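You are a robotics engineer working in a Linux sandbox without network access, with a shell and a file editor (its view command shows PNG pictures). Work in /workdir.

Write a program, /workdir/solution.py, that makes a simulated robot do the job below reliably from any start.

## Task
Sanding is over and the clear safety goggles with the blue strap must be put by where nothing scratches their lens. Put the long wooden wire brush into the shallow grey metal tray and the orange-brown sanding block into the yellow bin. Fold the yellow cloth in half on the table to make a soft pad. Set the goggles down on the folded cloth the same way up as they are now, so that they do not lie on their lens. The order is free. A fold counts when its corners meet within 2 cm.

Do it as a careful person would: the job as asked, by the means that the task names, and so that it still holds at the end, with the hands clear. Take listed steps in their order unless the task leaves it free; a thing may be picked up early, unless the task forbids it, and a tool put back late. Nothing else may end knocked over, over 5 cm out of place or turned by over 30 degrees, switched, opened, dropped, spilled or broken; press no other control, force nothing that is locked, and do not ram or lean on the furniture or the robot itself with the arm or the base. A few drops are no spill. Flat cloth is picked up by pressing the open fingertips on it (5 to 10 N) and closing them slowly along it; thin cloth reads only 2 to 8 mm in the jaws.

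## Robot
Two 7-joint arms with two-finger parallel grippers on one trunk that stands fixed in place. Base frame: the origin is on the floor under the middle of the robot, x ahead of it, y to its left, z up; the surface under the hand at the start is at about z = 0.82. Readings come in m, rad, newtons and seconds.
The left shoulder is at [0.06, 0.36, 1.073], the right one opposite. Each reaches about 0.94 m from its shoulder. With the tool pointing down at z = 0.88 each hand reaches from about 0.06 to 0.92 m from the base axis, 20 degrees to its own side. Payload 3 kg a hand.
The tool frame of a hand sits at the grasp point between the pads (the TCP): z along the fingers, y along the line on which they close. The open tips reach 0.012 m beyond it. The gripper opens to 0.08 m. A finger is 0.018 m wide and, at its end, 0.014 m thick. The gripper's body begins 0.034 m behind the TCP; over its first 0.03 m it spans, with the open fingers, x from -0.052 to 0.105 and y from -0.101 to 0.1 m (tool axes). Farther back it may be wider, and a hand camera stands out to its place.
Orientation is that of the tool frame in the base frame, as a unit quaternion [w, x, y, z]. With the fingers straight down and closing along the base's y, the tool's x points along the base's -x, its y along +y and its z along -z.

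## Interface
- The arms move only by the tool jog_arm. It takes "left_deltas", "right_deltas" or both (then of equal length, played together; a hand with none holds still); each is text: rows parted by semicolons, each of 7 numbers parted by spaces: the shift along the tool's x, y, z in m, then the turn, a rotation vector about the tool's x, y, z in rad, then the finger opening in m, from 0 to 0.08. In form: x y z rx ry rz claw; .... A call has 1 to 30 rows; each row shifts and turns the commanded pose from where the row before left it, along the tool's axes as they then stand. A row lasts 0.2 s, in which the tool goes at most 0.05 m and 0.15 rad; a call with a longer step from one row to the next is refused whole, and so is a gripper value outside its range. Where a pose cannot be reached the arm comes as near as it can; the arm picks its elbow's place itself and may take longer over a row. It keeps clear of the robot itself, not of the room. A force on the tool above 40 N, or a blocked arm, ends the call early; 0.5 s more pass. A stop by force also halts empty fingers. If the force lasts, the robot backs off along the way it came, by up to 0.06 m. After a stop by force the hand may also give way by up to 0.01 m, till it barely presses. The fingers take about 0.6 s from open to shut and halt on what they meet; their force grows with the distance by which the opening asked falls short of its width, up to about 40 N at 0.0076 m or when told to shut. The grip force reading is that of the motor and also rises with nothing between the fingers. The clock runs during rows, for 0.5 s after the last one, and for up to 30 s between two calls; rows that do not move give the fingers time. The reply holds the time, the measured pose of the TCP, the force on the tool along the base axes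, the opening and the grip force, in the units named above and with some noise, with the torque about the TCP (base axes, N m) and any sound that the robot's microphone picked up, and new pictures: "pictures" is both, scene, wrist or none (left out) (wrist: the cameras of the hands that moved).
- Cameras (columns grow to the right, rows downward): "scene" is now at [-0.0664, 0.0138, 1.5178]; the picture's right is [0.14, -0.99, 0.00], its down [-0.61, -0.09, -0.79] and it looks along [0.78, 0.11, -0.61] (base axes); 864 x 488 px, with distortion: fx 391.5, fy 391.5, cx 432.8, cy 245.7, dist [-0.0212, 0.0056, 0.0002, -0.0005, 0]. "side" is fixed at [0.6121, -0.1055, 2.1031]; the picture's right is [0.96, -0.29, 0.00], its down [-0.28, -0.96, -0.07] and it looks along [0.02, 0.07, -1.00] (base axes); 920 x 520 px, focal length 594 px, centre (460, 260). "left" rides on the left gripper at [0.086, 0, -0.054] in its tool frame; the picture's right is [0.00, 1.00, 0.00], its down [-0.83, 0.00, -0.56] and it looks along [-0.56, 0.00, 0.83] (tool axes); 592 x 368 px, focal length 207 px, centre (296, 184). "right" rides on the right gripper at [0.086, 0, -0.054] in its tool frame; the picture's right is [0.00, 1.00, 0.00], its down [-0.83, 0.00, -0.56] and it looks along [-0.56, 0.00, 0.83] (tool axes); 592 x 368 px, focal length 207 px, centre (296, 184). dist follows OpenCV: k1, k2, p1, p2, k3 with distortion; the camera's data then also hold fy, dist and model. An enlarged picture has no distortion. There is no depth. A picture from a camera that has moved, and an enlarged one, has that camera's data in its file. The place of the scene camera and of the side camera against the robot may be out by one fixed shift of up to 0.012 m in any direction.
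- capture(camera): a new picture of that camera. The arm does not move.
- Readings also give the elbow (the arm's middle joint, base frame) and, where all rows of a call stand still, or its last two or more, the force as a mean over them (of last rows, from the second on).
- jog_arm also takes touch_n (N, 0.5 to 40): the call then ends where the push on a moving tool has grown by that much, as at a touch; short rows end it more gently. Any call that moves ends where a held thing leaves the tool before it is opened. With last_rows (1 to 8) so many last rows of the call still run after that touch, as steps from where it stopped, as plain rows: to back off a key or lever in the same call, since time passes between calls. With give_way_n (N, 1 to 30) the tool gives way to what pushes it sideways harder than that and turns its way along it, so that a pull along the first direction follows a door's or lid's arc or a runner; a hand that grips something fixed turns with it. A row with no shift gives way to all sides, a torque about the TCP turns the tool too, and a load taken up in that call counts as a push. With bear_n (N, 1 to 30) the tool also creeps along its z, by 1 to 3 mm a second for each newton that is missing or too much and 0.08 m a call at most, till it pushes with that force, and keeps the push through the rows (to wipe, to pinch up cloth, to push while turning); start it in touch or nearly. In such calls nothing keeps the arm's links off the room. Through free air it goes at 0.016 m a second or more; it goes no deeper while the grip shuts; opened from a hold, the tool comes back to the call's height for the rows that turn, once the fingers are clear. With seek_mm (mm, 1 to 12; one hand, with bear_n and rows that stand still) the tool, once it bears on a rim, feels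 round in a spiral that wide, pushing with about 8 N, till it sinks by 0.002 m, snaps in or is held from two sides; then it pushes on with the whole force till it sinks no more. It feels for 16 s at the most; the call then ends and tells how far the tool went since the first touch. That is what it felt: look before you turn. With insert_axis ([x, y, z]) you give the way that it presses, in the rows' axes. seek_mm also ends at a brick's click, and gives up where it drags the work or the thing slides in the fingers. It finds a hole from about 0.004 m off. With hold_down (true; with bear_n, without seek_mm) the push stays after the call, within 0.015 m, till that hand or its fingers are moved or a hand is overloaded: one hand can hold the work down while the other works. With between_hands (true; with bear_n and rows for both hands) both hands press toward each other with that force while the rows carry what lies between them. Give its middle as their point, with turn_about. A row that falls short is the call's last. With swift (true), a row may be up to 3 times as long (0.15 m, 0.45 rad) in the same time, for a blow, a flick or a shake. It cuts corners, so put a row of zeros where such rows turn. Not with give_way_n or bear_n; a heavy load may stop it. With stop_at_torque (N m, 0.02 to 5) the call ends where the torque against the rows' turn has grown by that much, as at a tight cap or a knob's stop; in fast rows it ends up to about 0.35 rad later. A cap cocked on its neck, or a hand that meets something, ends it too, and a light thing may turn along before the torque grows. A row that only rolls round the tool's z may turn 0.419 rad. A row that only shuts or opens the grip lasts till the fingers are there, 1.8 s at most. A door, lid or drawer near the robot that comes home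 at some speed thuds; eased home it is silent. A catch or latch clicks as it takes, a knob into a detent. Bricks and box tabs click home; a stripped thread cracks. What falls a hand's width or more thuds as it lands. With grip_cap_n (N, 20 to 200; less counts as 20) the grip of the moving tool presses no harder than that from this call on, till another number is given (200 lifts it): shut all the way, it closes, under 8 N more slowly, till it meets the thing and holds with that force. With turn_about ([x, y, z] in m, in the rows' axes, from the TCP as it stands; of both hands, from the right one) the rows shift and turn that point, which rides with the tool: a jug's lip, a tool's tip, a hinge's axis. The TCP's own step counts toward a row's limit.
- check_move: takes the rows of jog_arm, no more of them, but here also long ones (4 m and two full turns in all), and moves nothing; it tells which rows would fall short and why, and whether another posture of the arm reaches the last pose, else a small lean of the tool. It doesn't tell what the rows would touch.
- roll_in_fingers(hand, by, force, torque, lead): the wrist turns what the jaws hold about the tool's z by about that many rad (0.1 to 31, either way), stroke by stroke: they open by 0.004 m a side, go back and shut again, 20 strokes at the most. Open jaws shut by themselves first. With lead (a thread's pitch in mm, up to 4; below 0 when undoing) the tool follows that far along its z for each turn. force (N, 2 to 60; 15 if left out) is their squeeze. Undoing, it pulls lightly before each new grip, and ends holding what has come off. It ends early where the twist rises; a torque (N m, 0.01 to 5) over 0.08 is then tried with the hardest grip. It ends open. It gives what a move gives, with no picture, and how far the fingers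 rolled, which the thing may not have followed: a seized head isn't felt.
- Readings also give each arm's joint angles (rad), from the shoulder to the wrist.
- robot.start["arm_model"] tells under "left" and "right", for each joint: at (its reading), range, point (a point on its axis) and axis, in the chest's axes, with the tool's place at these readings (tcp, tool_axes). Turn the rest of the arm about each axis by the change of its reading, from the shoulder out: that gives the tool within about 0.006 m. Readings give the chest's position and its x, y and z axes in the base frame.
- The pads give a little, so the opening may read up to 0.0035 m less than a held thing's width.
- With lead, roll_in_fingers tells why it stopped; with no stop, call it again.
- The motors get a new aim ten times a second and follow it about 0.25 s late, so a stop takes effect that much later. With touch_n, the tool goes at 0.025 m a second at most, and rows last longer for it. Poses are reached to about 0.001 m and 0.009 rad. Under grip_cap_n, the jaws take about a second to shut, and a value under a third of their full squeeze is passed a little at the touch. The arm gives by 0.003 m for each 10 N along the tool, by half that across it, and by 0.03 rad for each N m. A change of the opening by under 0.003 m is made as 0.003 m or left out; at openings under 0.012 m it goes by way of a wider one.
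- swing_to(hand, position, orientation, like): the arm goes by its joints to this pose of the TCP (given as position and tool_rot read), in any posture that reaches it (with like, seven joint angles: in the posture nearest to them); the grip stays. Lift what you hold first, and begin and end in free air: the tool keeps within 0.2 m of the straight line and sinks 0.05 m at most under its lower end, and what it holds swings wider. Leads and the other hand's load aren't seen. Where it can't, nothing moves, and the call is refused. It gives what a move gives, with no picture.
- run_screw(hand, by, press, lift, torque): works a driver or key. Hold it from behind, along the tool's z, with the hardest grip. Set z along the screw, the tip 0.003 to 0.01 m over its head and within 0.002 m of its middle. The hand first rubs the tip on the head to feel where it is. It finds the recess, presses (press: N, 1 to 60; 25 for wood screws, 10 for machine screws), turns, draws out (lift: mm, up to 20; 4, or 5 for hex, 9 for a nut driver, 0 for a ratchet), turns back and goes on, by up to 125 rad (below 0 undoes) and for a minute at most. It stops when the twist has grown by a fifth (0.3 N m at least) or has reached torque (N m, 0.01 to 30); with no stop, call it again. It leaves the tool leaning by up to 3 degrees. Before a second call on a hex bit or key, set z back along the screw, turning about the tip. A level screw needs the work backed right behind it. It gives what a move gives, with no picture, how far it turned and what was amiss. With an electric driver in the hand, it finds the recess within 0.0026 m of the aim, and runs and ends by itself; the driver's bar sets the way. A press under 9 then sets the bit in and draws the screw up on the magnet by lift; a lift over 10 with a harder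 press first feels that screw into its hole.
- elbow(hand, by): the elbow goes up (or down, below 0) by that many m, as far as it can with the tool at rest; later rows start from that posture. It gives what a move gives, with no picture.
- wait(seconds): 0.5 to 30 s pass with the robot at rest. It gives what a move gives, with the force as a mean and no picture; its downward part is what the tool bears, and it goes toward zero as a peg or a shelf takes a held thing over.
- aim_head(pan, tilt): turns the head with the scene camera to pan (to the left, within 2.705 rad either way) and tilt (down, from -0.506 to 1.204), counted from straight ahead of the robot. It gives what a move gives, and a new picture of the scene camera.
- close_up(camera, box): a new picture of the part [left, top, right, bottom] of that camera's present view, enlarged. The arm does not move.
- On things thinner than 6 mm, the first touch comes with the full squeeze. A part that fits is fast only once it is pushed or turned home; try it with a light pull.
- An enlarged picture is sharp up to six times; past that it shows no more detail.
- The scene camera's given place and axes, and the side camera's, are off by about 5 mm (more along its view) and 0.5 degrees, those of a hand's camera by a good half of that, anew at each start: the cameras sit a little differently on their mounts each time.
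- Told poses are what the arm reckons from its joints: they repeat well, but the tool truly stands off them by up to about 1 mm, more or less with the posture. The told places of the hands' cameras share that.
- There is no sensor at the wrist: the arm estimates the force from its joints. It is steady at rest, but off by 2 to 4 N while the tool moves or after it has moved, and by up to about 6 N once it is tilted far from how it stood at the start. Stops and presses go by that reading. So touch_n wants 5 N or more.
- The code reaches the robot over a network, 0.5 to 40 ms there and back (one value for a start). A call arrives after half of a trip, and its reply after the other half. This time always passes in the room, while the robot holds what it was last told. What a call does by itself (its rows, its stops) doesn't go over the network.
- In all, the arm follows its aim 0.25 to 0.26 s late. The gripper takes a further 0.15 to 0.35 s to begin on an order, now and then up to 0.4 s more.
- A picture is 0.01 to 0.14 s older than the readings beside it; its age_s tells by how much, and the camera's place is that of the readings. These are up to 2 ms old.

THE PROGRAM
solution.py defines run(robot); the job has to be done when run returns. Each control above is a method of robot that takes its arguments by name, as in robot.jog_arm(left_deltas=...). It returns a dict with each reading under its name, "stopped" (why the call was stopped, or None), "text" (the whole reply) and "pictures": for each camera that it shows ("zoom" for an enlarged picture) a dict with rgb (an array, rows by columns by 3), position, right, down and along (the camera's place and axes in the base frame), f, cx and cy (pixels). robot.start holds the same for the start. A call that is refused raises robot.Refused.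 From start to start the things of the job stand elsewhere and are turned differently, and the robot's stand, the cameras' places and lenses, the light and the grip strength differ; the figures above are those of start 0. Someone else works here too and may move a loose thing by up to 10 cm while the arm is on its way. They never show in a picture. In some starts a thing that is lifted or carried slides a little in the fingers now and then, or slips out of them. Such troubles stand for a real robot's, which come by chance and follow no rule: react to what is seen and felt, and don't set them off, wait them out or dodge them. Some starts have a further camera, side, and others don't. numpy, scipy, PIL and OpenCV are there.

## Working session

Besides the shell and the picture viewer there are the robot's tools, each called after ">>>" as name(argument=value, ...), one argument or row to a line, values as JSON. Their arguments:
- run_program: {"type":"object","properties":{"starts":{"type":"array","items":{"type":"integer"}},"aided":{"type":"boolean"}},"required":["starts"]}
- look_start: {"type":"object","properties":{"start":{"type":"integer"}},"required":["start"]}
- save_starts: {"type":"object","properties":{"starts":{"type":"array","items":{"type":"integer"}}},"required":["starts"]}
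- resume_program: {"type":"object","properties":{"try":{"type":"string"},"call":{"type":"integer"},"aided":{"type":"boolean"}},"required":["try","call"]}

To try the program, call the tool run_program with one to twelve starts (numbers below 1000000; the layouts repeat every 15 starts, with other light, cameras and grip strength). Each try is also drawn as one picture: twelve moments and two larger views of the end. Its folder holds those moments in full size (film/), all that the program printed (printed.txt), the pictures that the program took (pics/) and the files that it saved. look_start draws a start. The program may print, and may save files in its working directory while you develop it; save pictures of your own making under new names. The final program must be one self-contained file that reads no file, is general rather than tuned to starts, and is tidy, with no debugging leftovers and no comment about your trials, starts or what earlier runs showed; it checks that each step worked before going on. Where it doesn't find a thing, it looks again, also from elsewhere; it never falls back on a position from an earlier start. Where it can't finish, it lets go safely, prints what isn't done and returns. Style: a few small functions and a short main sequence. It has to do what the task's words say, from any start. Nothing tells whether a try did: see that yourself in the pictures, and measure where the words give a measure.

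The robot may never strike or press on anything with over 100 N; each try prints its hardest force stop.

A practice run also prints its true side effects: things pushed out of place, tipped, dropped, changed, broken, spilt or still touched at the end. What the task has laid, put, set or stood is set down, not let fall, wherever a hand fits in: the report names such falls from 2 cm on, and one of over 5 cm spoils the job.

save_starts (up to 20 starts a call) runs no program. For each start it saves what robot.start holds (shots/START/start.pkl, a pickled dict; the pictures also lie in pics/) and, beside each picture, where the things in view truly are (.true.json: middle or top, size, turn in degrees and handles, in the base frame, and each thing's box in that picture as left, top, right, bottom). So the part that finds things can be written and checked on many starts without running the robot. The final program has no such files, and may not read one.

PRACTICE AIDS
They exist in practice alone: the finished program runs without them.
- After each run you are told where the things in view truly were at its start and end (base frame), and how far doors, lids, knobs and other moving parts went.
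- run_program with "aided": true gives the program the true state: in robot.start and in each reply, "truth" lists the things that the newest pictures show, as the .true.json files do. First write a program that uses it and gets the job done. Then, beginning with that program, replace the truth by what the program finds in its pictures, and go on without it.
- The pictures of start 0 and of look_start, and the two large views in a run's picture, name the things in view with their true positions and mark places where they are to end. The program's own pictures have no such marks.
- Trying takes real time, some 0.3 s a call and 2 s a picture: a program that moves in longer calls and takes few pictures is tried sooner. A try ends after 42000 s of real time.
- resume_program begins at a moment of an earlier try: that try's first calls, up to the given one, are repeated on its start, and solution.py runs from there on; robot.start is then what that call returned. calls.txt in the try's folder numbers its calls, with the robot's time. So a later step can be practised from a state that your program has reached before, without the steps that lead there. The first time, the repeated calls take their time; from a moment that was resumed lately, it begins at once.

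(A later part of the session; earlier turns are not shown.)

View /workdir/dev/sc0.jpg

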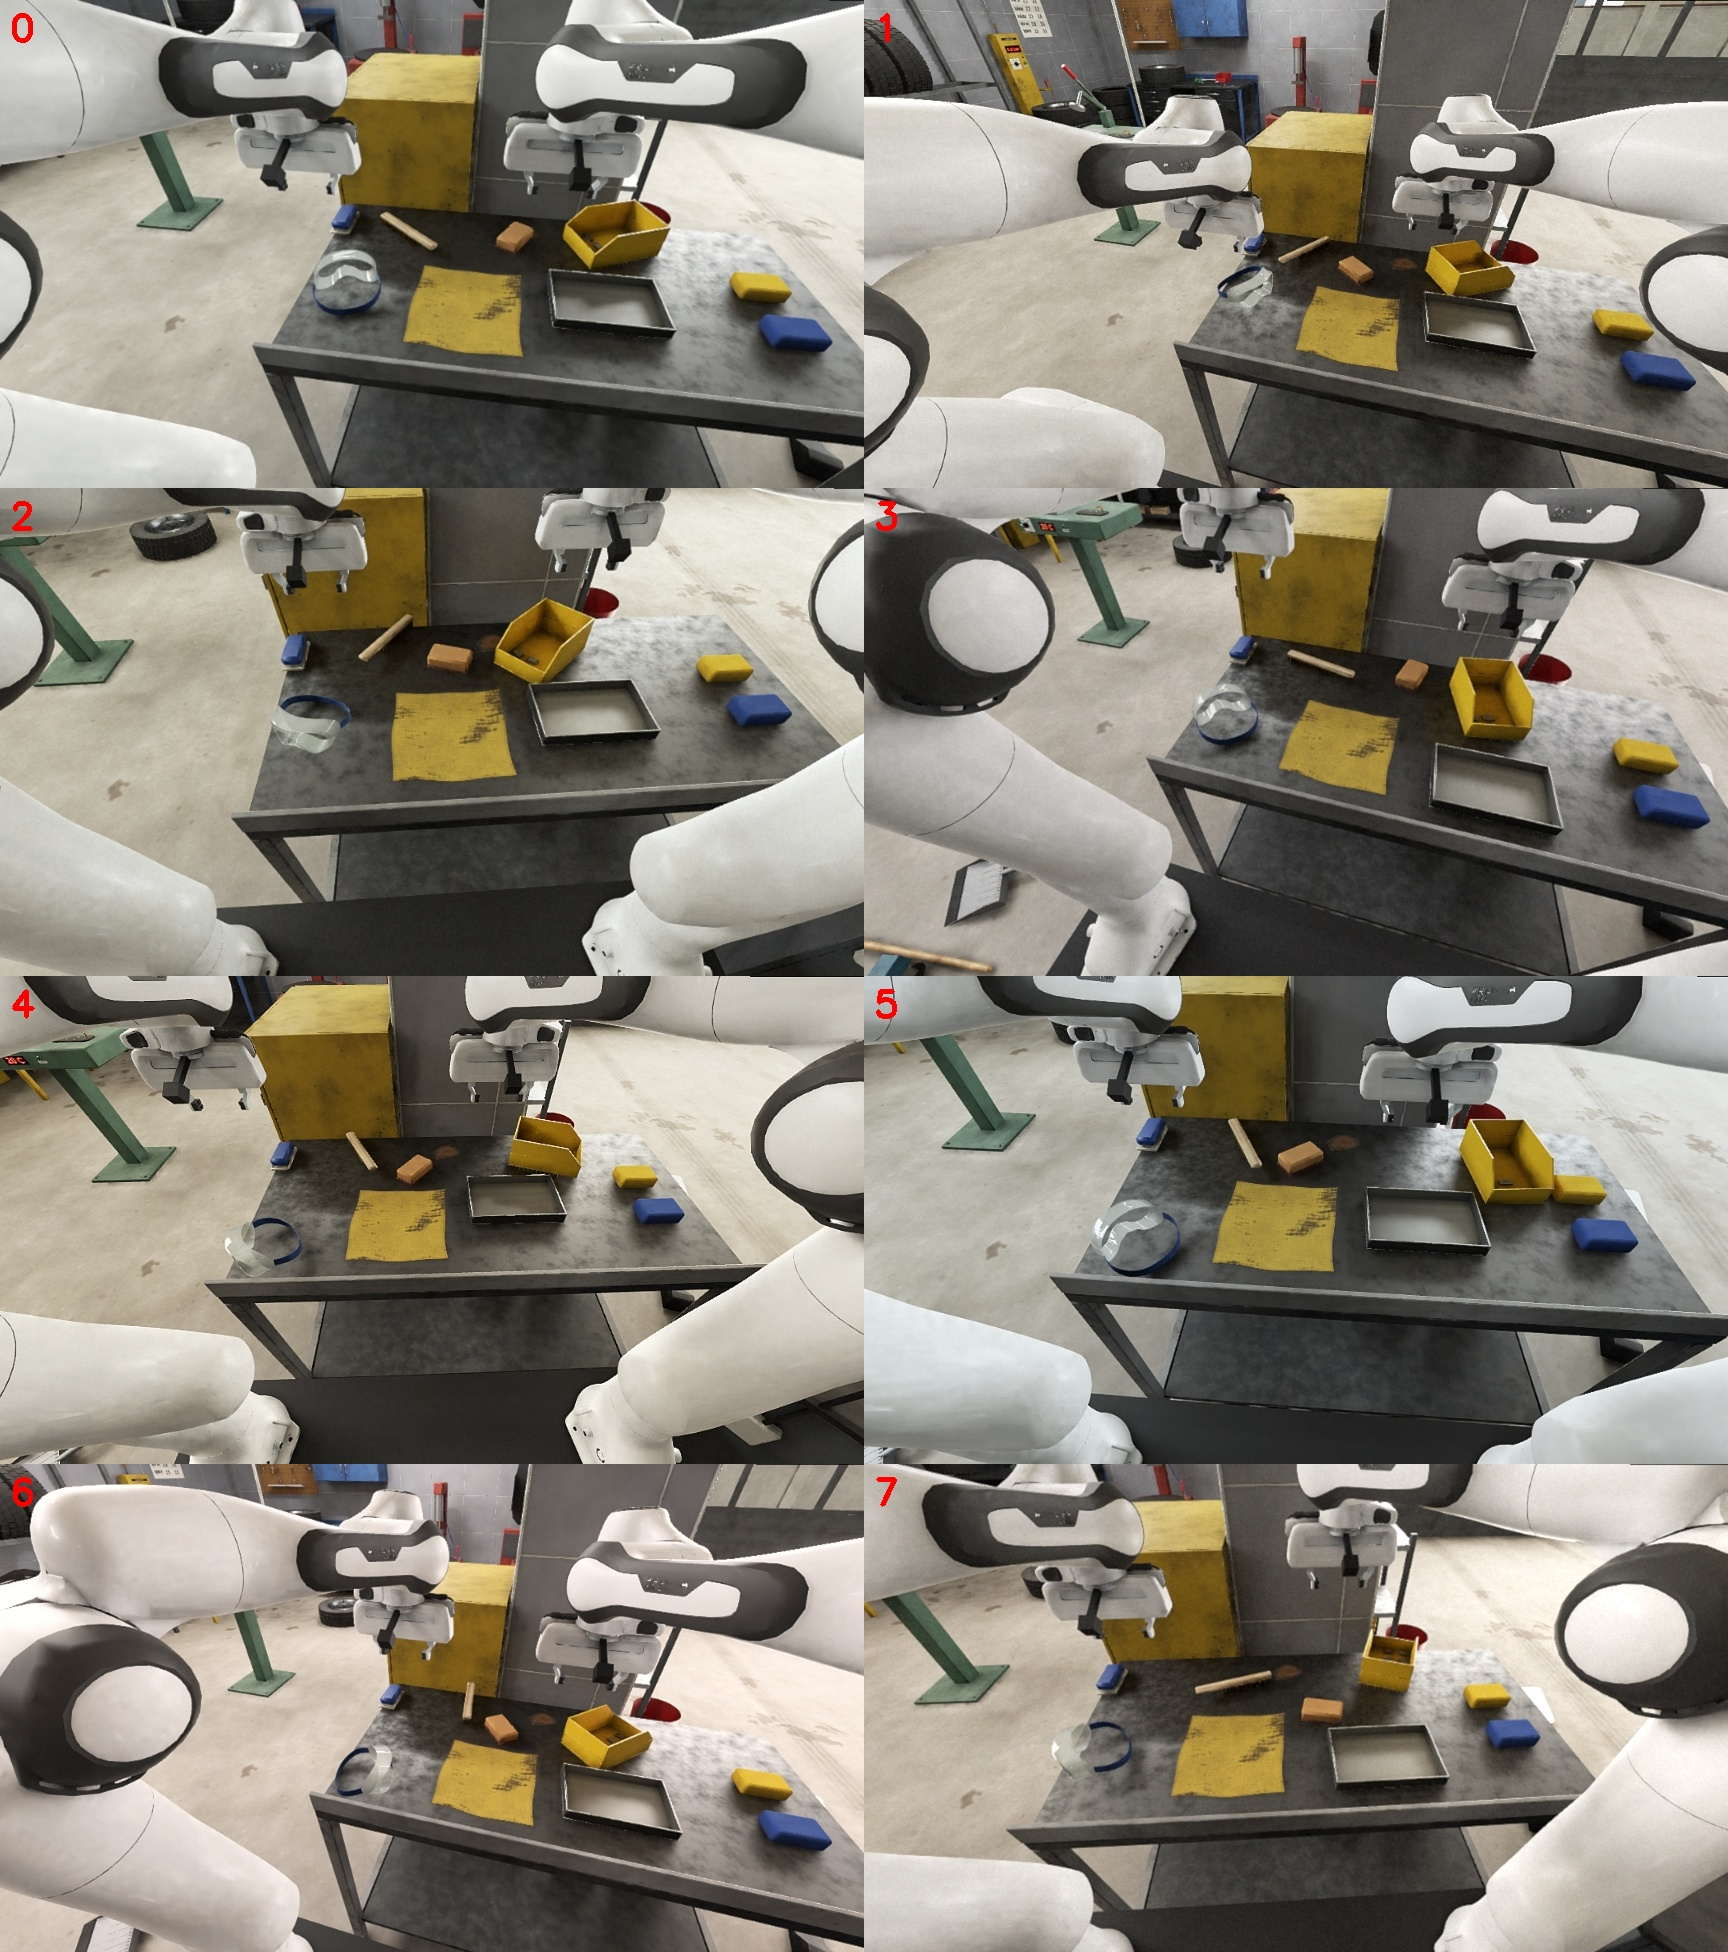

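View /workdir/dev/sd0.jpg

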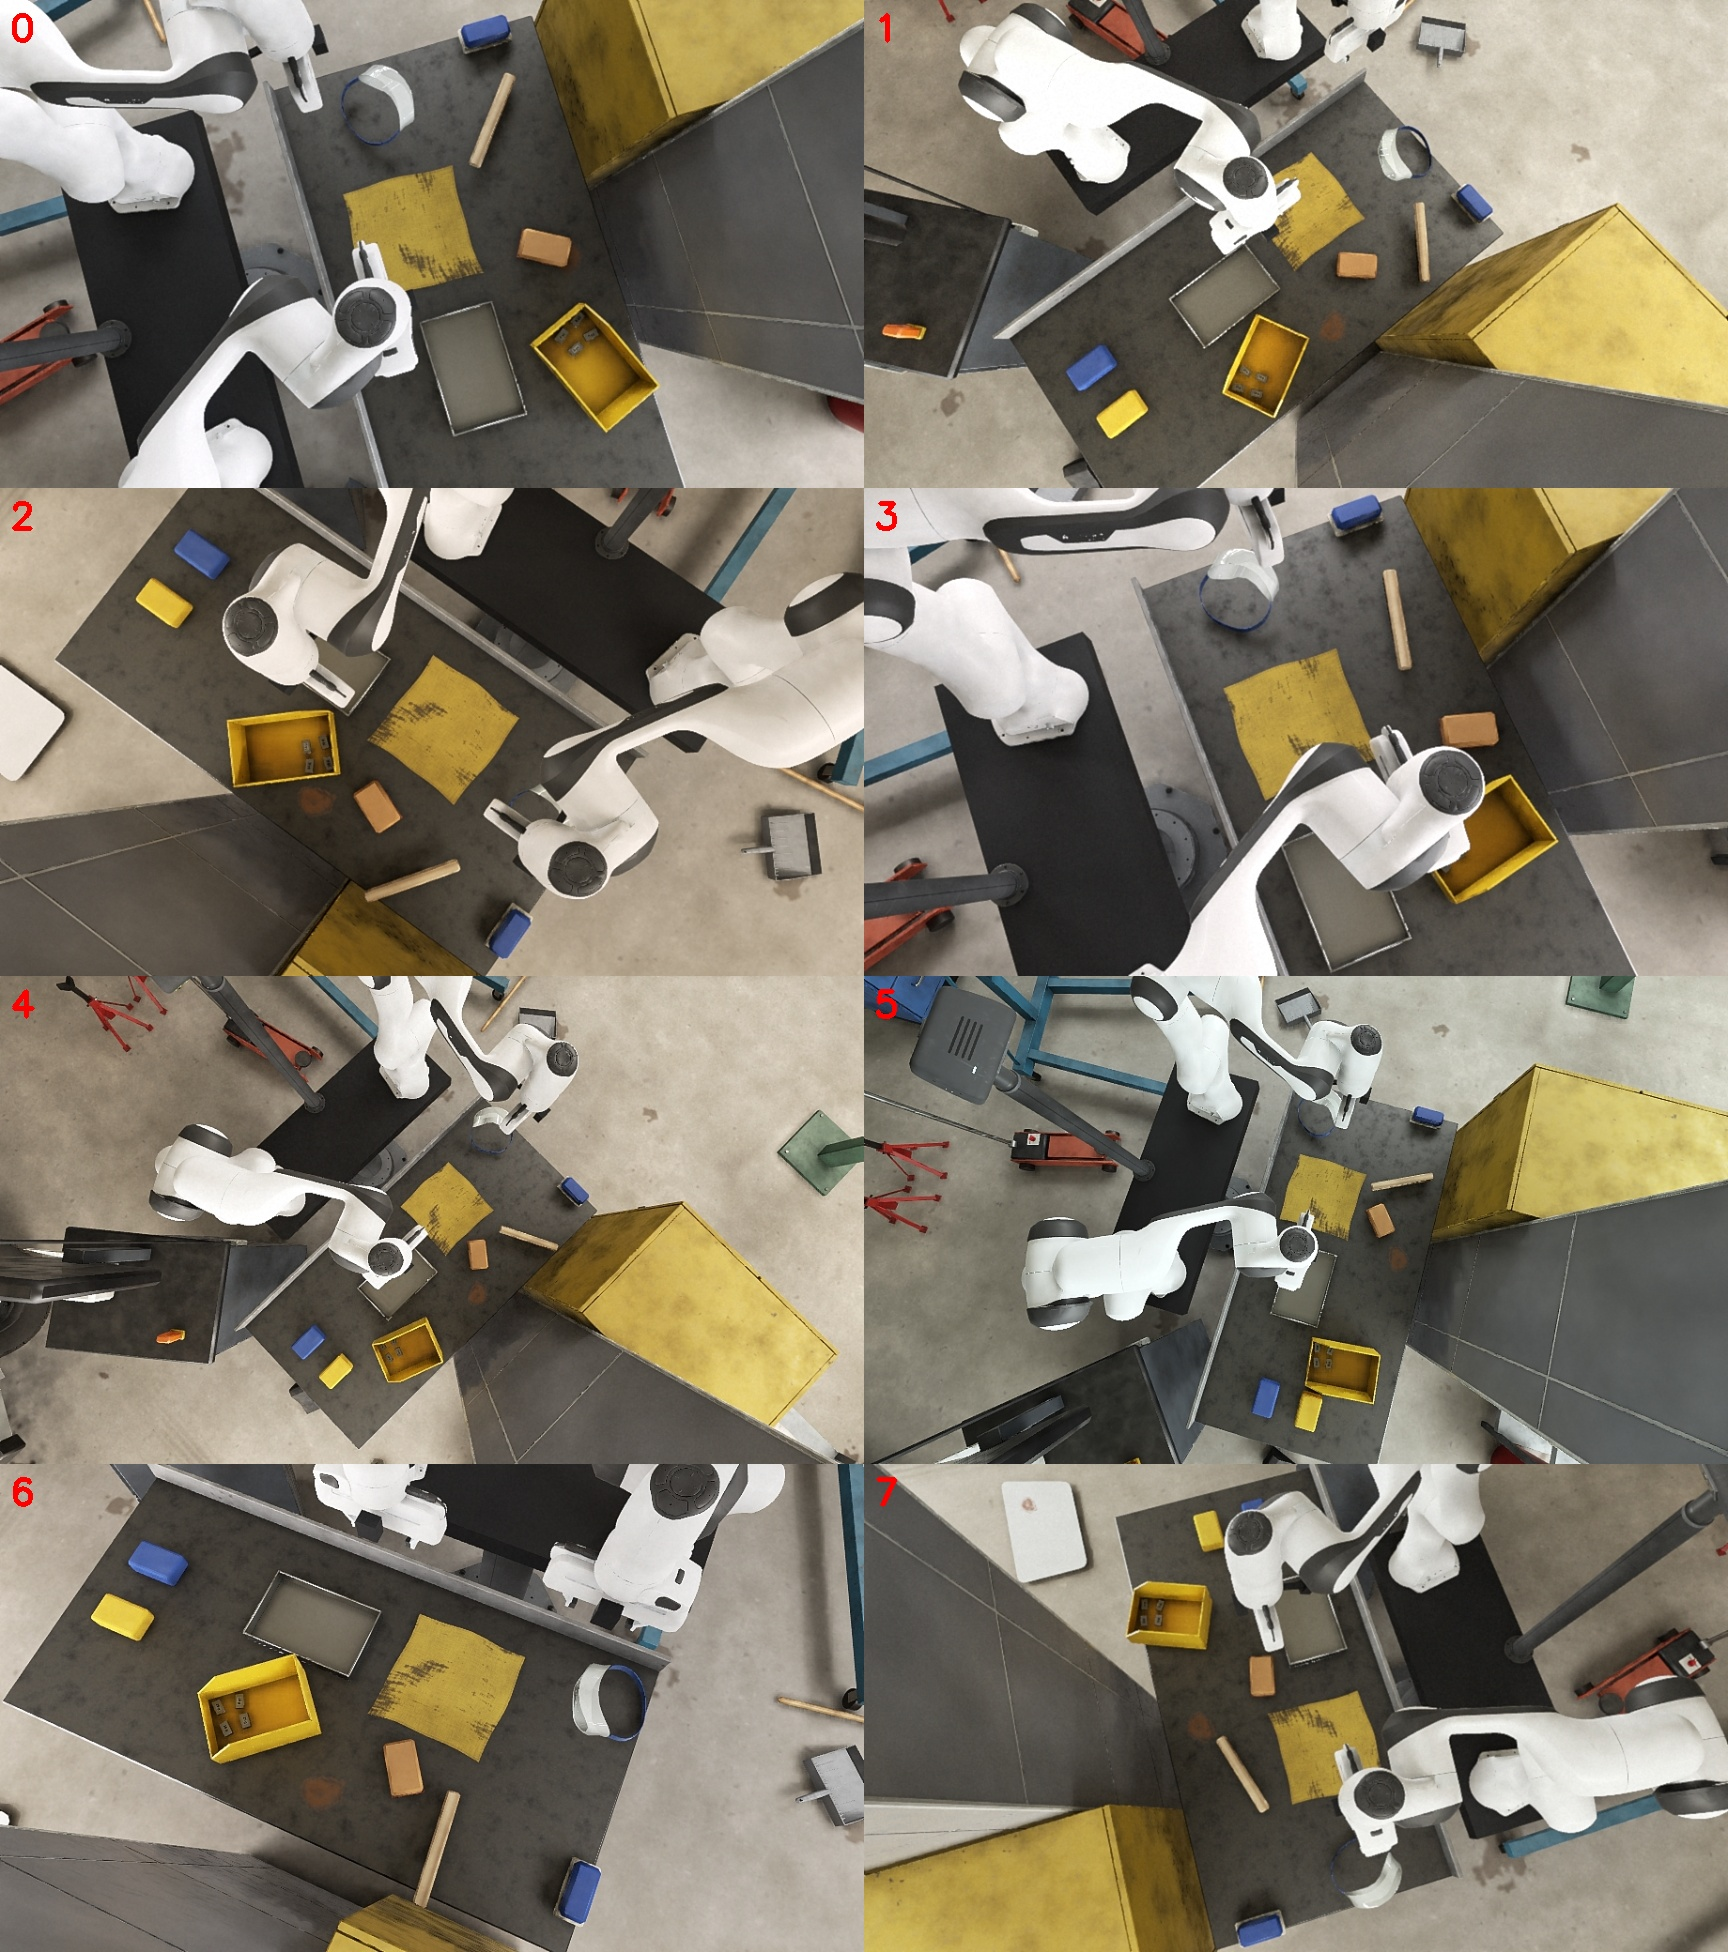

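View /workdir/dev/sd1.jpg

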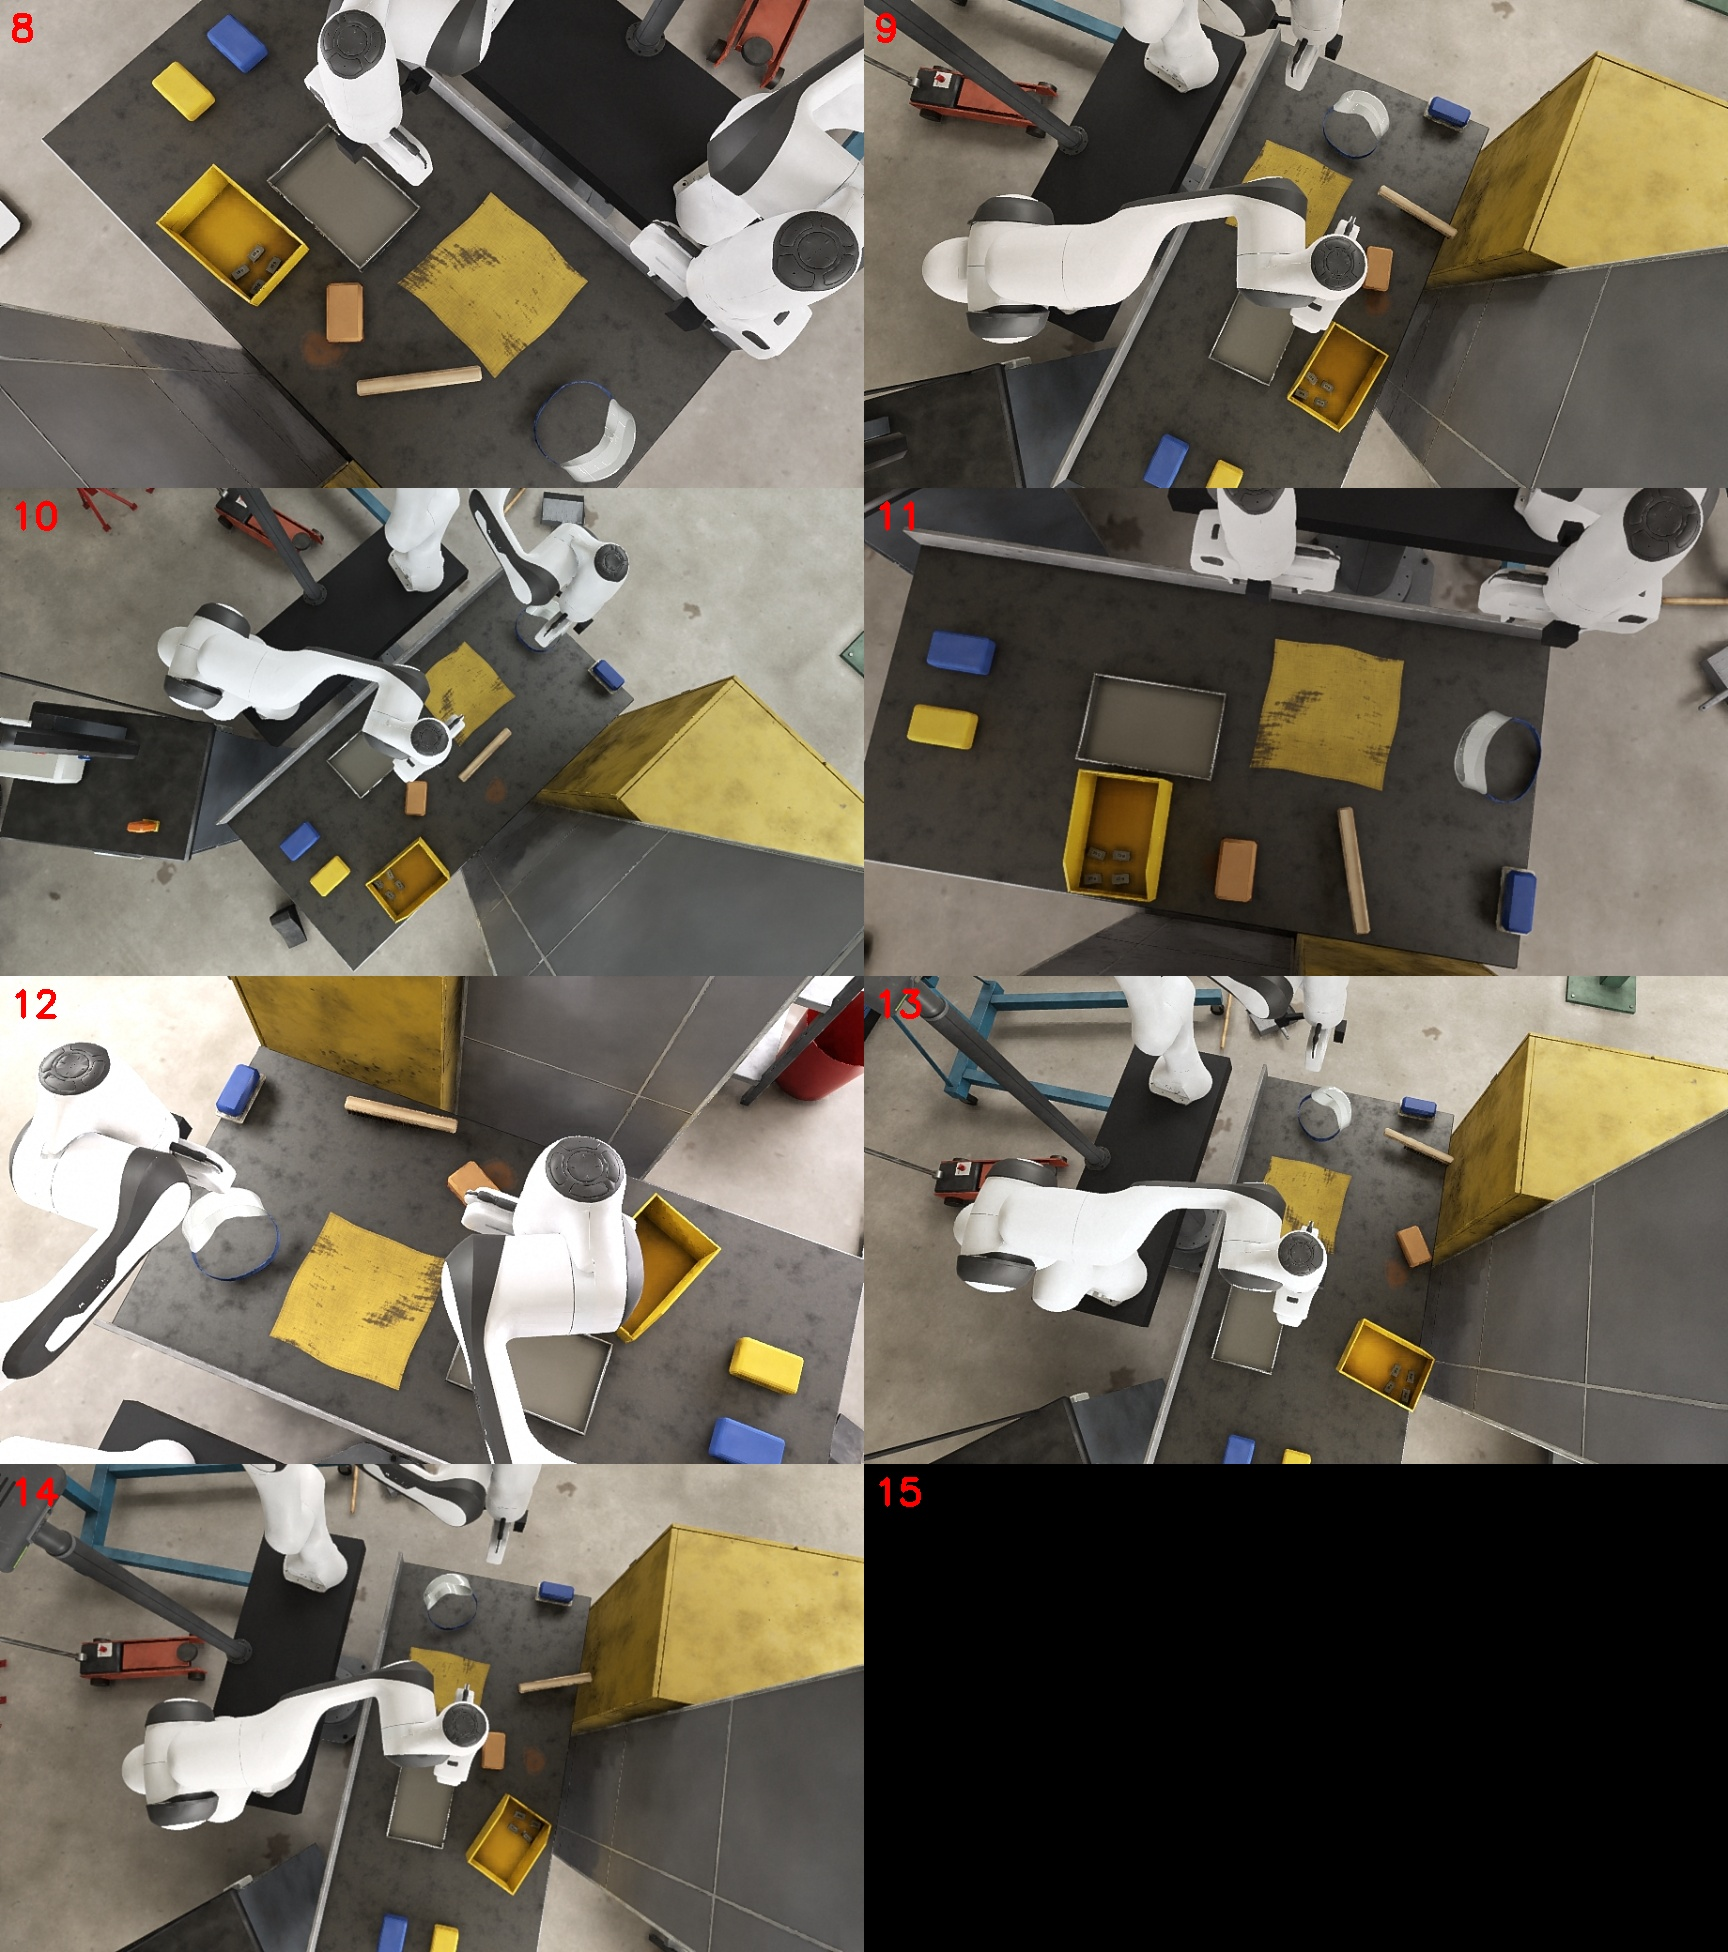

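```bash
cd /workdir; cat > solution.py <<'E'
import numpy as np, cv2, pickle, time
from scipy.spatial.transform import Rotation as Rot

def show(tag, r):
    print('-----', tag); print(r['text'])

def run(robot):
    print([a for a in dir(robot) if not a.startswith('_')])
    truth = {t['name']: t for t in robot.start['truth']} if isinstance(robot.start['truth'], list) else robot.start['truth']
    print(robot.start['truth'])
    p = robot.start['pictures']['scene']
    def proj(p, X):
        d = np.array(X) - p['position']
        return np.array([d @ p['right'], d @ p['down']]) / (d @ p['along']) * p['f'] + [p['cx'], p['cy']]
    for n, h in (('safety goggles', 45), ('parts bin', 50), ('wire brush', 35), ('sanding block', 30), ('plug tray', 50)):
        u, v = proj(p, truth[n]['centre'])
        r = robot.close_up(camera='scene', box=[int(u - h*1.6), int(v - h), int(u + h*1.6), int(v + h)])
        z = r['pictures']['zoom']
        print(n, {k: (v if k != 'rgb' else v.shape) for k, v in z.items()})
    show('closeup', r)
    r = robot.close_up(camera='scene', box=[480, 90, 680, 220])
    r = robot.jog_arm(left_deltas='0 0 0.04 0 0 0 0.08; 0 0 0.04 0 0 0 0.08; 0 0 0.04 0 0 0 0.08;-0.02 0 0.04 0 0 0 0.08', pictures='wrist')
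    show('jog', r)
    print({k: v for k, v in r.items() if k not in ('pictures', 'text', 'truth')})
    r = robot.check_move(left_deltas='-0.5 0 0.1 0 0 0 0.08')
    show('check', r)
    print({k: v for k, v in r.items() if k not in ('pictures', 'text', 'truth')})
    r = robot.close_up(camera='left', box=[150, 80, 450, 280])
    r = robot.capture(camera='left')
    show('cap', r)
    r = robot.wait(seconds=1)
    show('wait', r)
E
```

```text
(no output)
```

>>> run_program(
  starts=[0],
  aided=true,
)

```text
start 0: the program ran to its end; ended at 3 s after 11 calls; force stops 0; side effects: none; picture: runs/002_start0/film.png
truly, at the start (base frame, m): wire brush middle [0.852, 0.223, 0.839], turned 51.0 degrees; silver plug tray top [0.644, -0.3, 0.824], turned 90.0 degrees; sanding block middle [0.88, -0.091, 0.837], turned -30.0 degrees; parts bin middle [0.896, -0.365, 0.87], turned -157.0 degrees; polishing cloth middle [0.599, 0.031, 0.821], its own corners [[0.732, -0.105, 0.821], [0.736, 0.155, 0.821], [0.473, 0.162, 0.821], [0.469, -0.098, 0.821]], 100% lying open; body repair table top top [0.71, -0.2, 0.82], turned 90.0 degrees; safety goggles middle [0.609, 0.33, 0.857], turned 111.0 degrees; plug tray middle [0.644, -0.3, 0.837], turned 90.0 degrees
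truly, at the end (base frame, m): wire brush middle [0.852, 0.223, 0.839], turned 51.0 degrees; silver plug tray top [0.644, -0.3, 0.824], turned 90.0 degrees; sanding block middle [0.88, -0.091, 0.837], turned -30.0 degrees; parts bin middle [0.896, -0.365, 0.87], turned -157.0 degrees; polishing cloth middle [0.599, 0.031, 0.821], its own corners [[0.732, -0.105, 0.821], [0.736, 0.155, 0.821], [0.473, 0.162, 0.821], [0.469, -0.098, 0.821]], 100% lying open; body repair table top top [0.71, -0.2, 0.82], turned 90.0 degrees; safety goggles middle [0.609, 0.33, 0.857], turned 111.0 degrees; felt pad middle [0.9, 0.43, 0.84], turned -180.0 degrees; plug tray middle [0.644, -0.3, 0.837], turned 90.0 degrees
1.1, 0.1]
right_torque: [-0.21, -0.33, 0.06]
right_grip_width: 0.08
right_gripper_force: 0.1
right_joint angles: [0.394, -0.103, 0.089, 1.864, 0.009, 1.379, 0.482]
right_elbow: [0.103, -0.3339, 1.396]
left joints allow a turn about the tool's z of: [3.665, -2.094]
chest position: [-0.0005, -0.0003, 1.0729]
chest axes: [[1.0, 0.0, 0.0004], [0.0, 1.0, 0.0002], [-0.0004, -0.0002, 1.0]]
head pan, tilt: [0.141, 0.661]
{'stopped': None, 't': 1.6, 'left_position': [0.5268, 0.3281, 1.0195], 'left_tool_rot': [0.001, -0.002, 1.0, 0.002], 'left_ft_force': [-0.8, -1.7, -2.5], 'left_torque': [0.32, -0.03, 0.08], 'left_grip_width': 0.08, 'left_gripper_force': 0.1, 'left_joint angles': [-0.023, -0.171, 0.091, 2.407, 0.016, 0.906, 0.061], 'left_elbow': [0.0869, 0.3529, 1.398], 'right_position': [0.5281, -0.111, 1.1966], 'right_tool_rot': [0.0, 0.0, 1.0, 0.0], 'right_ft_force': [-3.4, 1.1, 0.1], 'right_torque': [-0.21, -0.33, 0.06], 'right_grip_width': 0.08, 'right_gripper_force': 0.1, 'right_joint angles': [0.394, -0.103, 0.089, 1.864, 0.009, 1.379, 0.482], 'right_elbow': [0.103, -0.3339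, 1.396], "left joints allow a turn about the tool's z of": [3.665, -2.094], 'chest position': [-0.0005, -0.0003, 1.0729], 'chest axes': [[1.0, 0.0, 0.0004], [0.0, 1.0, 0.0002], [-0.0004, -0.0002, 1.0]], 'head pan, tilt': [0.141, 0.661]}
----- check
left hand would fall short: row 1 (row 1: the arm is stretched; short by 0.169 m and 0.0 rad; no clear posture reaches the last pose from here)
{'stopped': None, 'left hand would fall short': 'row 1 (row 1: the arm is stretched; short by 0.169 m and 0.0 rad; no clear posture reaches the last pose from here)'}
----- cap
taken
----- wait
t: 3.1
left_position: [0.5271, 0.3284, 1.0192]
left_tool_rot: [0.001, -0.002, 1.0, 0.002]
left_ft_force: [-0.6, -2.2, -2.9]
left_mean force: [-0.55, -2.2, -2.89]
left_torque: [0.31, 0.02, 0.12]
left_grip_width: 0.08
left_gripper_force: 0.0
left_joint angles: [-0.023, -0.173, 0.091, 2.409, 0.016, 0.904, 0.061]
left_elbow: [0.0869, 0.3529, 1.398]
right_position: [0.5288, -0.1112, 1.1962]
right_tool_rot: [0.0, 0.0, 1.0, 0.0]
right_ft_force: [-3.1, 0.4, -1.6]
right_mean force: [-3.12, 0.39, -1.56]
right_torque: [-0.12, -0.37, 0.0]
right_grip_width: 0.08
right_gripper_force: 0.1
right_joint angles: [0.394, -0.101, 0.089, 1.864, 0.009, 1.379, 0.482]
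right_elbow: [0.103, -0.3339, 1.396]
chest position: [-0.0, -0.0001, 1.0729]
chest axes: [[1.0, 0.0, 0.0], [0.0, 1.0, 0.0], [0.0, 0.0, 1.0]]
head pan, tilt: [0.141, 0.661]
```

```bash
cd /workdir; ls -R runs/002_start0; cat runs/002_start0/calls.txt; head -c 4500 runs/002_start0/printed.txt
```

```text
runs/002_start0:
calls.txt
film
film.png
pics
printed.txt
solution.py

runs/002_start0/film:
00_0s.png
01_0s.png
02_0s.png
03_0s.png
04_0s.png
05_0s.png
06_3s.png
07_3s.png
08_3s.png
09_3s.png
10_3s.png
11_3s.png

runs/002_start0/pics:
000_left.json
000_left.png
000_right.json
000_right.png
000_scene.json
000_scene.png
000_side.json
000_side.png
001_zoom.json
001_zoom.png
002_zoom.json
002_zoom.png
003_zoom.json
003_zoom.png
004_zoom.json
004_zoom.png
005_zoom.json
005_zoom.png
006_zoom.json
006_zoom.png
007_left.json
007_left.png
009_zoom.json
009_zoom.png
010_left.json
010_left.png
1 0.1 s close_up
2 0.1 s close_up
3 0.1 s close_up
4 0.2 s close_up
5 0.2 s close_up
6 0.2 s close_up
7 1.6 s jog_arm
8 1.6 s check_move
9 1.6 s close_up
10 1.6 s capture
11 3.1 s wait
['Refused', 'start']
[{'name': 'wire brush', 'centre': [0.852, 0.223, 0.839], 'size': [0.23, 0.028, 0.038], 'yaw': 51.0, 'tilt': 0, 'foot_top_z': [0.82, 0.858]}, {'name': 'silver plug tray', 'top': [0.644, -0.3, 0.824], 'size': [0.238, 0.148], 'yaw': 90.0}, {'name': 'sanding block', 'centre': [0.88, -0.091, 0.837], 'size': [0.112, 0.068, 0.035], 'yaw': -30.0, 'tilt': 0, 'foot_top_z': [0.82, 0.855]}, {'name': 'parts bin', 'centre': [0.896, -0.365, 0.87], 'size': [0.15, 0.22, 0.1], 'yaw': -157.0, 'tilt': 0, 'foot_top_z': [0.82, 0.92]}, {'name': 'polishing cloth', 'centre': [0.599, 0.031, 0.821], 'corners': [[0.473, 0.162, 0.821], [0.469, -0.098, 0.821], [0.732, -0.105, 0.821], [0.736, 0.155, 0.821]], 'top_z': 0.821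, 'own_corners': [[0.732, -0.105, 0.821], [0.736, 0.155, 0.821], [0.473, 0.162, 0.821], [0.469, -0.098, 0.821]], 'lies_open': 1.0}, {'name': 'body repair table top', 'top': [0.71, -0.2, 0.82], 'size': [1.26, 0.59], 'yaw': 90.0}, {'name': 'safety goggles', 'centre': [0.609, 0.33, 0.857], 'size': [0.164, 0.159, 0.076], 'yaw': 111.0, 'tilt': 1, 'foot_top_z': [0.819, 0.896]}, {'name': 'plug tray', 'centre': [0.644, -0.3, 0.837], 'size': [0.26, 0.17, 0.035], 'yaw': 90.0, 'tilt': 0, 'foot_top_z': [0.82, 0.855]}]
safety goggles {'position': array([-0.0664,  0.0138,  1.5178]), 'right': array([ 0.1407, -0.9901,  0.    ]), 'down': array([-0.6086, -0.0865, -0.7887]), 'along': array([ 0.7809,  0.111 , -0.6147]), 'f': 2108.8, 'cx': 911.8, 'cy': 63.0, 'age_s': 0.035, 'rgb': (486, 864, 3)}
parts bin {'position': array([-0.0664,  0.0138,  1.5178]), 'right': array([ 0.1407, -0.9901,  0.    ]), 'down': array([-0.6086, -0.0865, -0.7887]), 'along': array([ 0.7809,  0.111 , -0.6147]), 'f': 1886.4, 'cx': -443.1, 'cy': 319.7, 'age_s': 0.042, 'rgb': (486, 864, 3)}
wire brush {'position': array([-0.0664,  0.0138,  1.5178]), 'right': array([ 0.1407, -0.9901,  0.    ]), 'down': array([-0.6086, -0.0865, -0.7887]), 'along': array([ 0.7809,  0.111 , -0.6147]), 'f': 2717.4, 'cx': 618.1, 'cy': 345.3, 'age_s': 0.039, 'rgb': (486, 864, 3)}
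sanding block {'position': array([-0.0664,  0.0138,  1.5178]), 'right': array([ 0.1407, -0.9901,  0.    ]), 'down': array([-0.6086, -0.0865, -0.7887]), 'along': array([ 0.7809,  0.111 , -0.6147]), 'f': 3164.7, 'cx': -217.9, 'cy': 330.1, 'age_s': 0.036, 'rgb': (486, 864, 3)}
plug tray {'position': array([-0.0664,  0.0138,  1.5178]), 'right': array([ 0.1407, -0.9901,  0.    ]), 'down': array([-0.6086, -0.0865, -0.7887]), 'along': array([ 0.7809,  0.111 , -0.6147]), 'f': 1886.4, 'cx': -399.5, 'cy': -20.8, 'age_s': 0.032, 'rgb': (486, 864, 3)}
----- closeup
4.82 times; it has an f, cx and cy of its own
----- jog
t: 1.6
left_position: [0.5268, 0.3281, 1.0195]
left_tool_rot: [0.001, -0.002, 1.0, 0.002]
left_ft_force: [-0.8, -1.7, -2.5]
left_torque: [0.32, -0.03, 0.08]
left_grip_width: 0.08
left_gripper_force: 0.1
left_joint angles: [-0.023, -0.171, 0.091, 2.407, 0.016, 0.906, 0.061]
left_elbow: [0.0869, 0.3529, 1.398]
right_position: [0.5281, -0.111, 1.1966]
right_tool_rot: [0.0, 0.0, 1.0, 0.0]
right_ft_force: [-3.4, 1.1, 0.1]
right_torque: [-0.21, -0.33, 0.06]
right_grip_width: 0.08
right_gripper_force: 0.1
right_joint angles: [0.394, -0.103, 0.089, 1.864, 0.009, 1.379, 0.482]
right_elbow: [0.103, -0.3339, 1.396]
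left joints allow a turn about the tool's z of: [3.665, -2.094]
chest position: [-0.0005, -0.0003, 1.0729]
chest axes: [[1.0, 0.0, 0.0004], [0.0, 1.0, 0.0002], [-0.0004, -0.0002, 1.0]]
head pan, tilt: [0.141, 0.661]
{'stopped': None, 't': 1.6, 'left_position': [0.5268, 0.3281, 1.0195], 'left_tool_rot': [0.001, -0.002, 1.0, 0.002], 'left_ft_force': [-0.8, -1.7, -2.5], 'left_torque': [0.32, -0.03, 0.08], 'left_grip_width': 0.08, 'left_gripper_force': 0.1, 'left_joint angles': [-0.023, -0.171, 0.091, 2.407, 0.016, 0.906, 0.061], 'left_elbow': [0.0869, 0.3529, 1.398], 'right_position': [0.5281, -0.111, 1.1966], 'right_tool_rot': [0.0, 0.0, 1.0, 0.0], 'right_ft_force': [-3.4, 1.1, 0.1], 'right_torque': [-0.21, -0.33, 0.06], 'right_grip_width': 0.08, 'right_gripper_force': 0.1, 'right_joint angles': [0.394, -0.103, 0.089, 1.864, 0.009, 1.379, 0.482], 'right_elbow': [0.103, -0.3339, 1.396], "left joints allow a turn about the tool's z of": [3.665, -2.094], 'chest position': [-0.0005, -0.0003, 1.0729], 'chest axes': [[1.0, 0.0, 0.0004], [0.0, 1.0, 0.0002], [-0.0004, -0.0002, 1.0]], 'head pan, tilt': [0.141, 0.661]}
----- check
left hand would fall short: row 1 (row 1: the arm is stretched; short by 0.169 m and 
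```

```bash
cd /workdir; cat > dev/mont.py <<'E'
import sys,cv2,numpy as np,os
out=sys.argv[1]; cols=int(sys.argv[2]); w=int(sys.argv[3]); fs=sys.argv[4:]
ims=[]
for f in fs:
    im=cv2.imread(f); h=int(w*0.6)
    s=min(w/im.shape[1],h/im.shape[0]); im=cv2.resize(im,None,fx=s,fy=s,interpolation=cv2.INTER_AREA if s<1 else cv2.INTER_CUBIC)
    c=np.zeros((h,w,3),np.uint8); c[:im.shape[0],:im.shape[1]]=im[:h,:w]
    cv2.putText(c,os.path.basename(f)[:-4],(5,18),0,0.55,(0,0,255),2); ims.append(c)
while len(ims)%cols: ims.append(np.zeros_like(ims[0]))
cv2.imwrite(out,np.vstack([np.hstack(ims[i:i+cols]) for i in range(0,len(ims),cols)]))
E
python3 dev/mont.py dev/m.jpg 2 864 runs/002_start0/pics/00[1-9]_zoom.png runs/002_start0/pics/010_left.png
```

```text
(no output)
```

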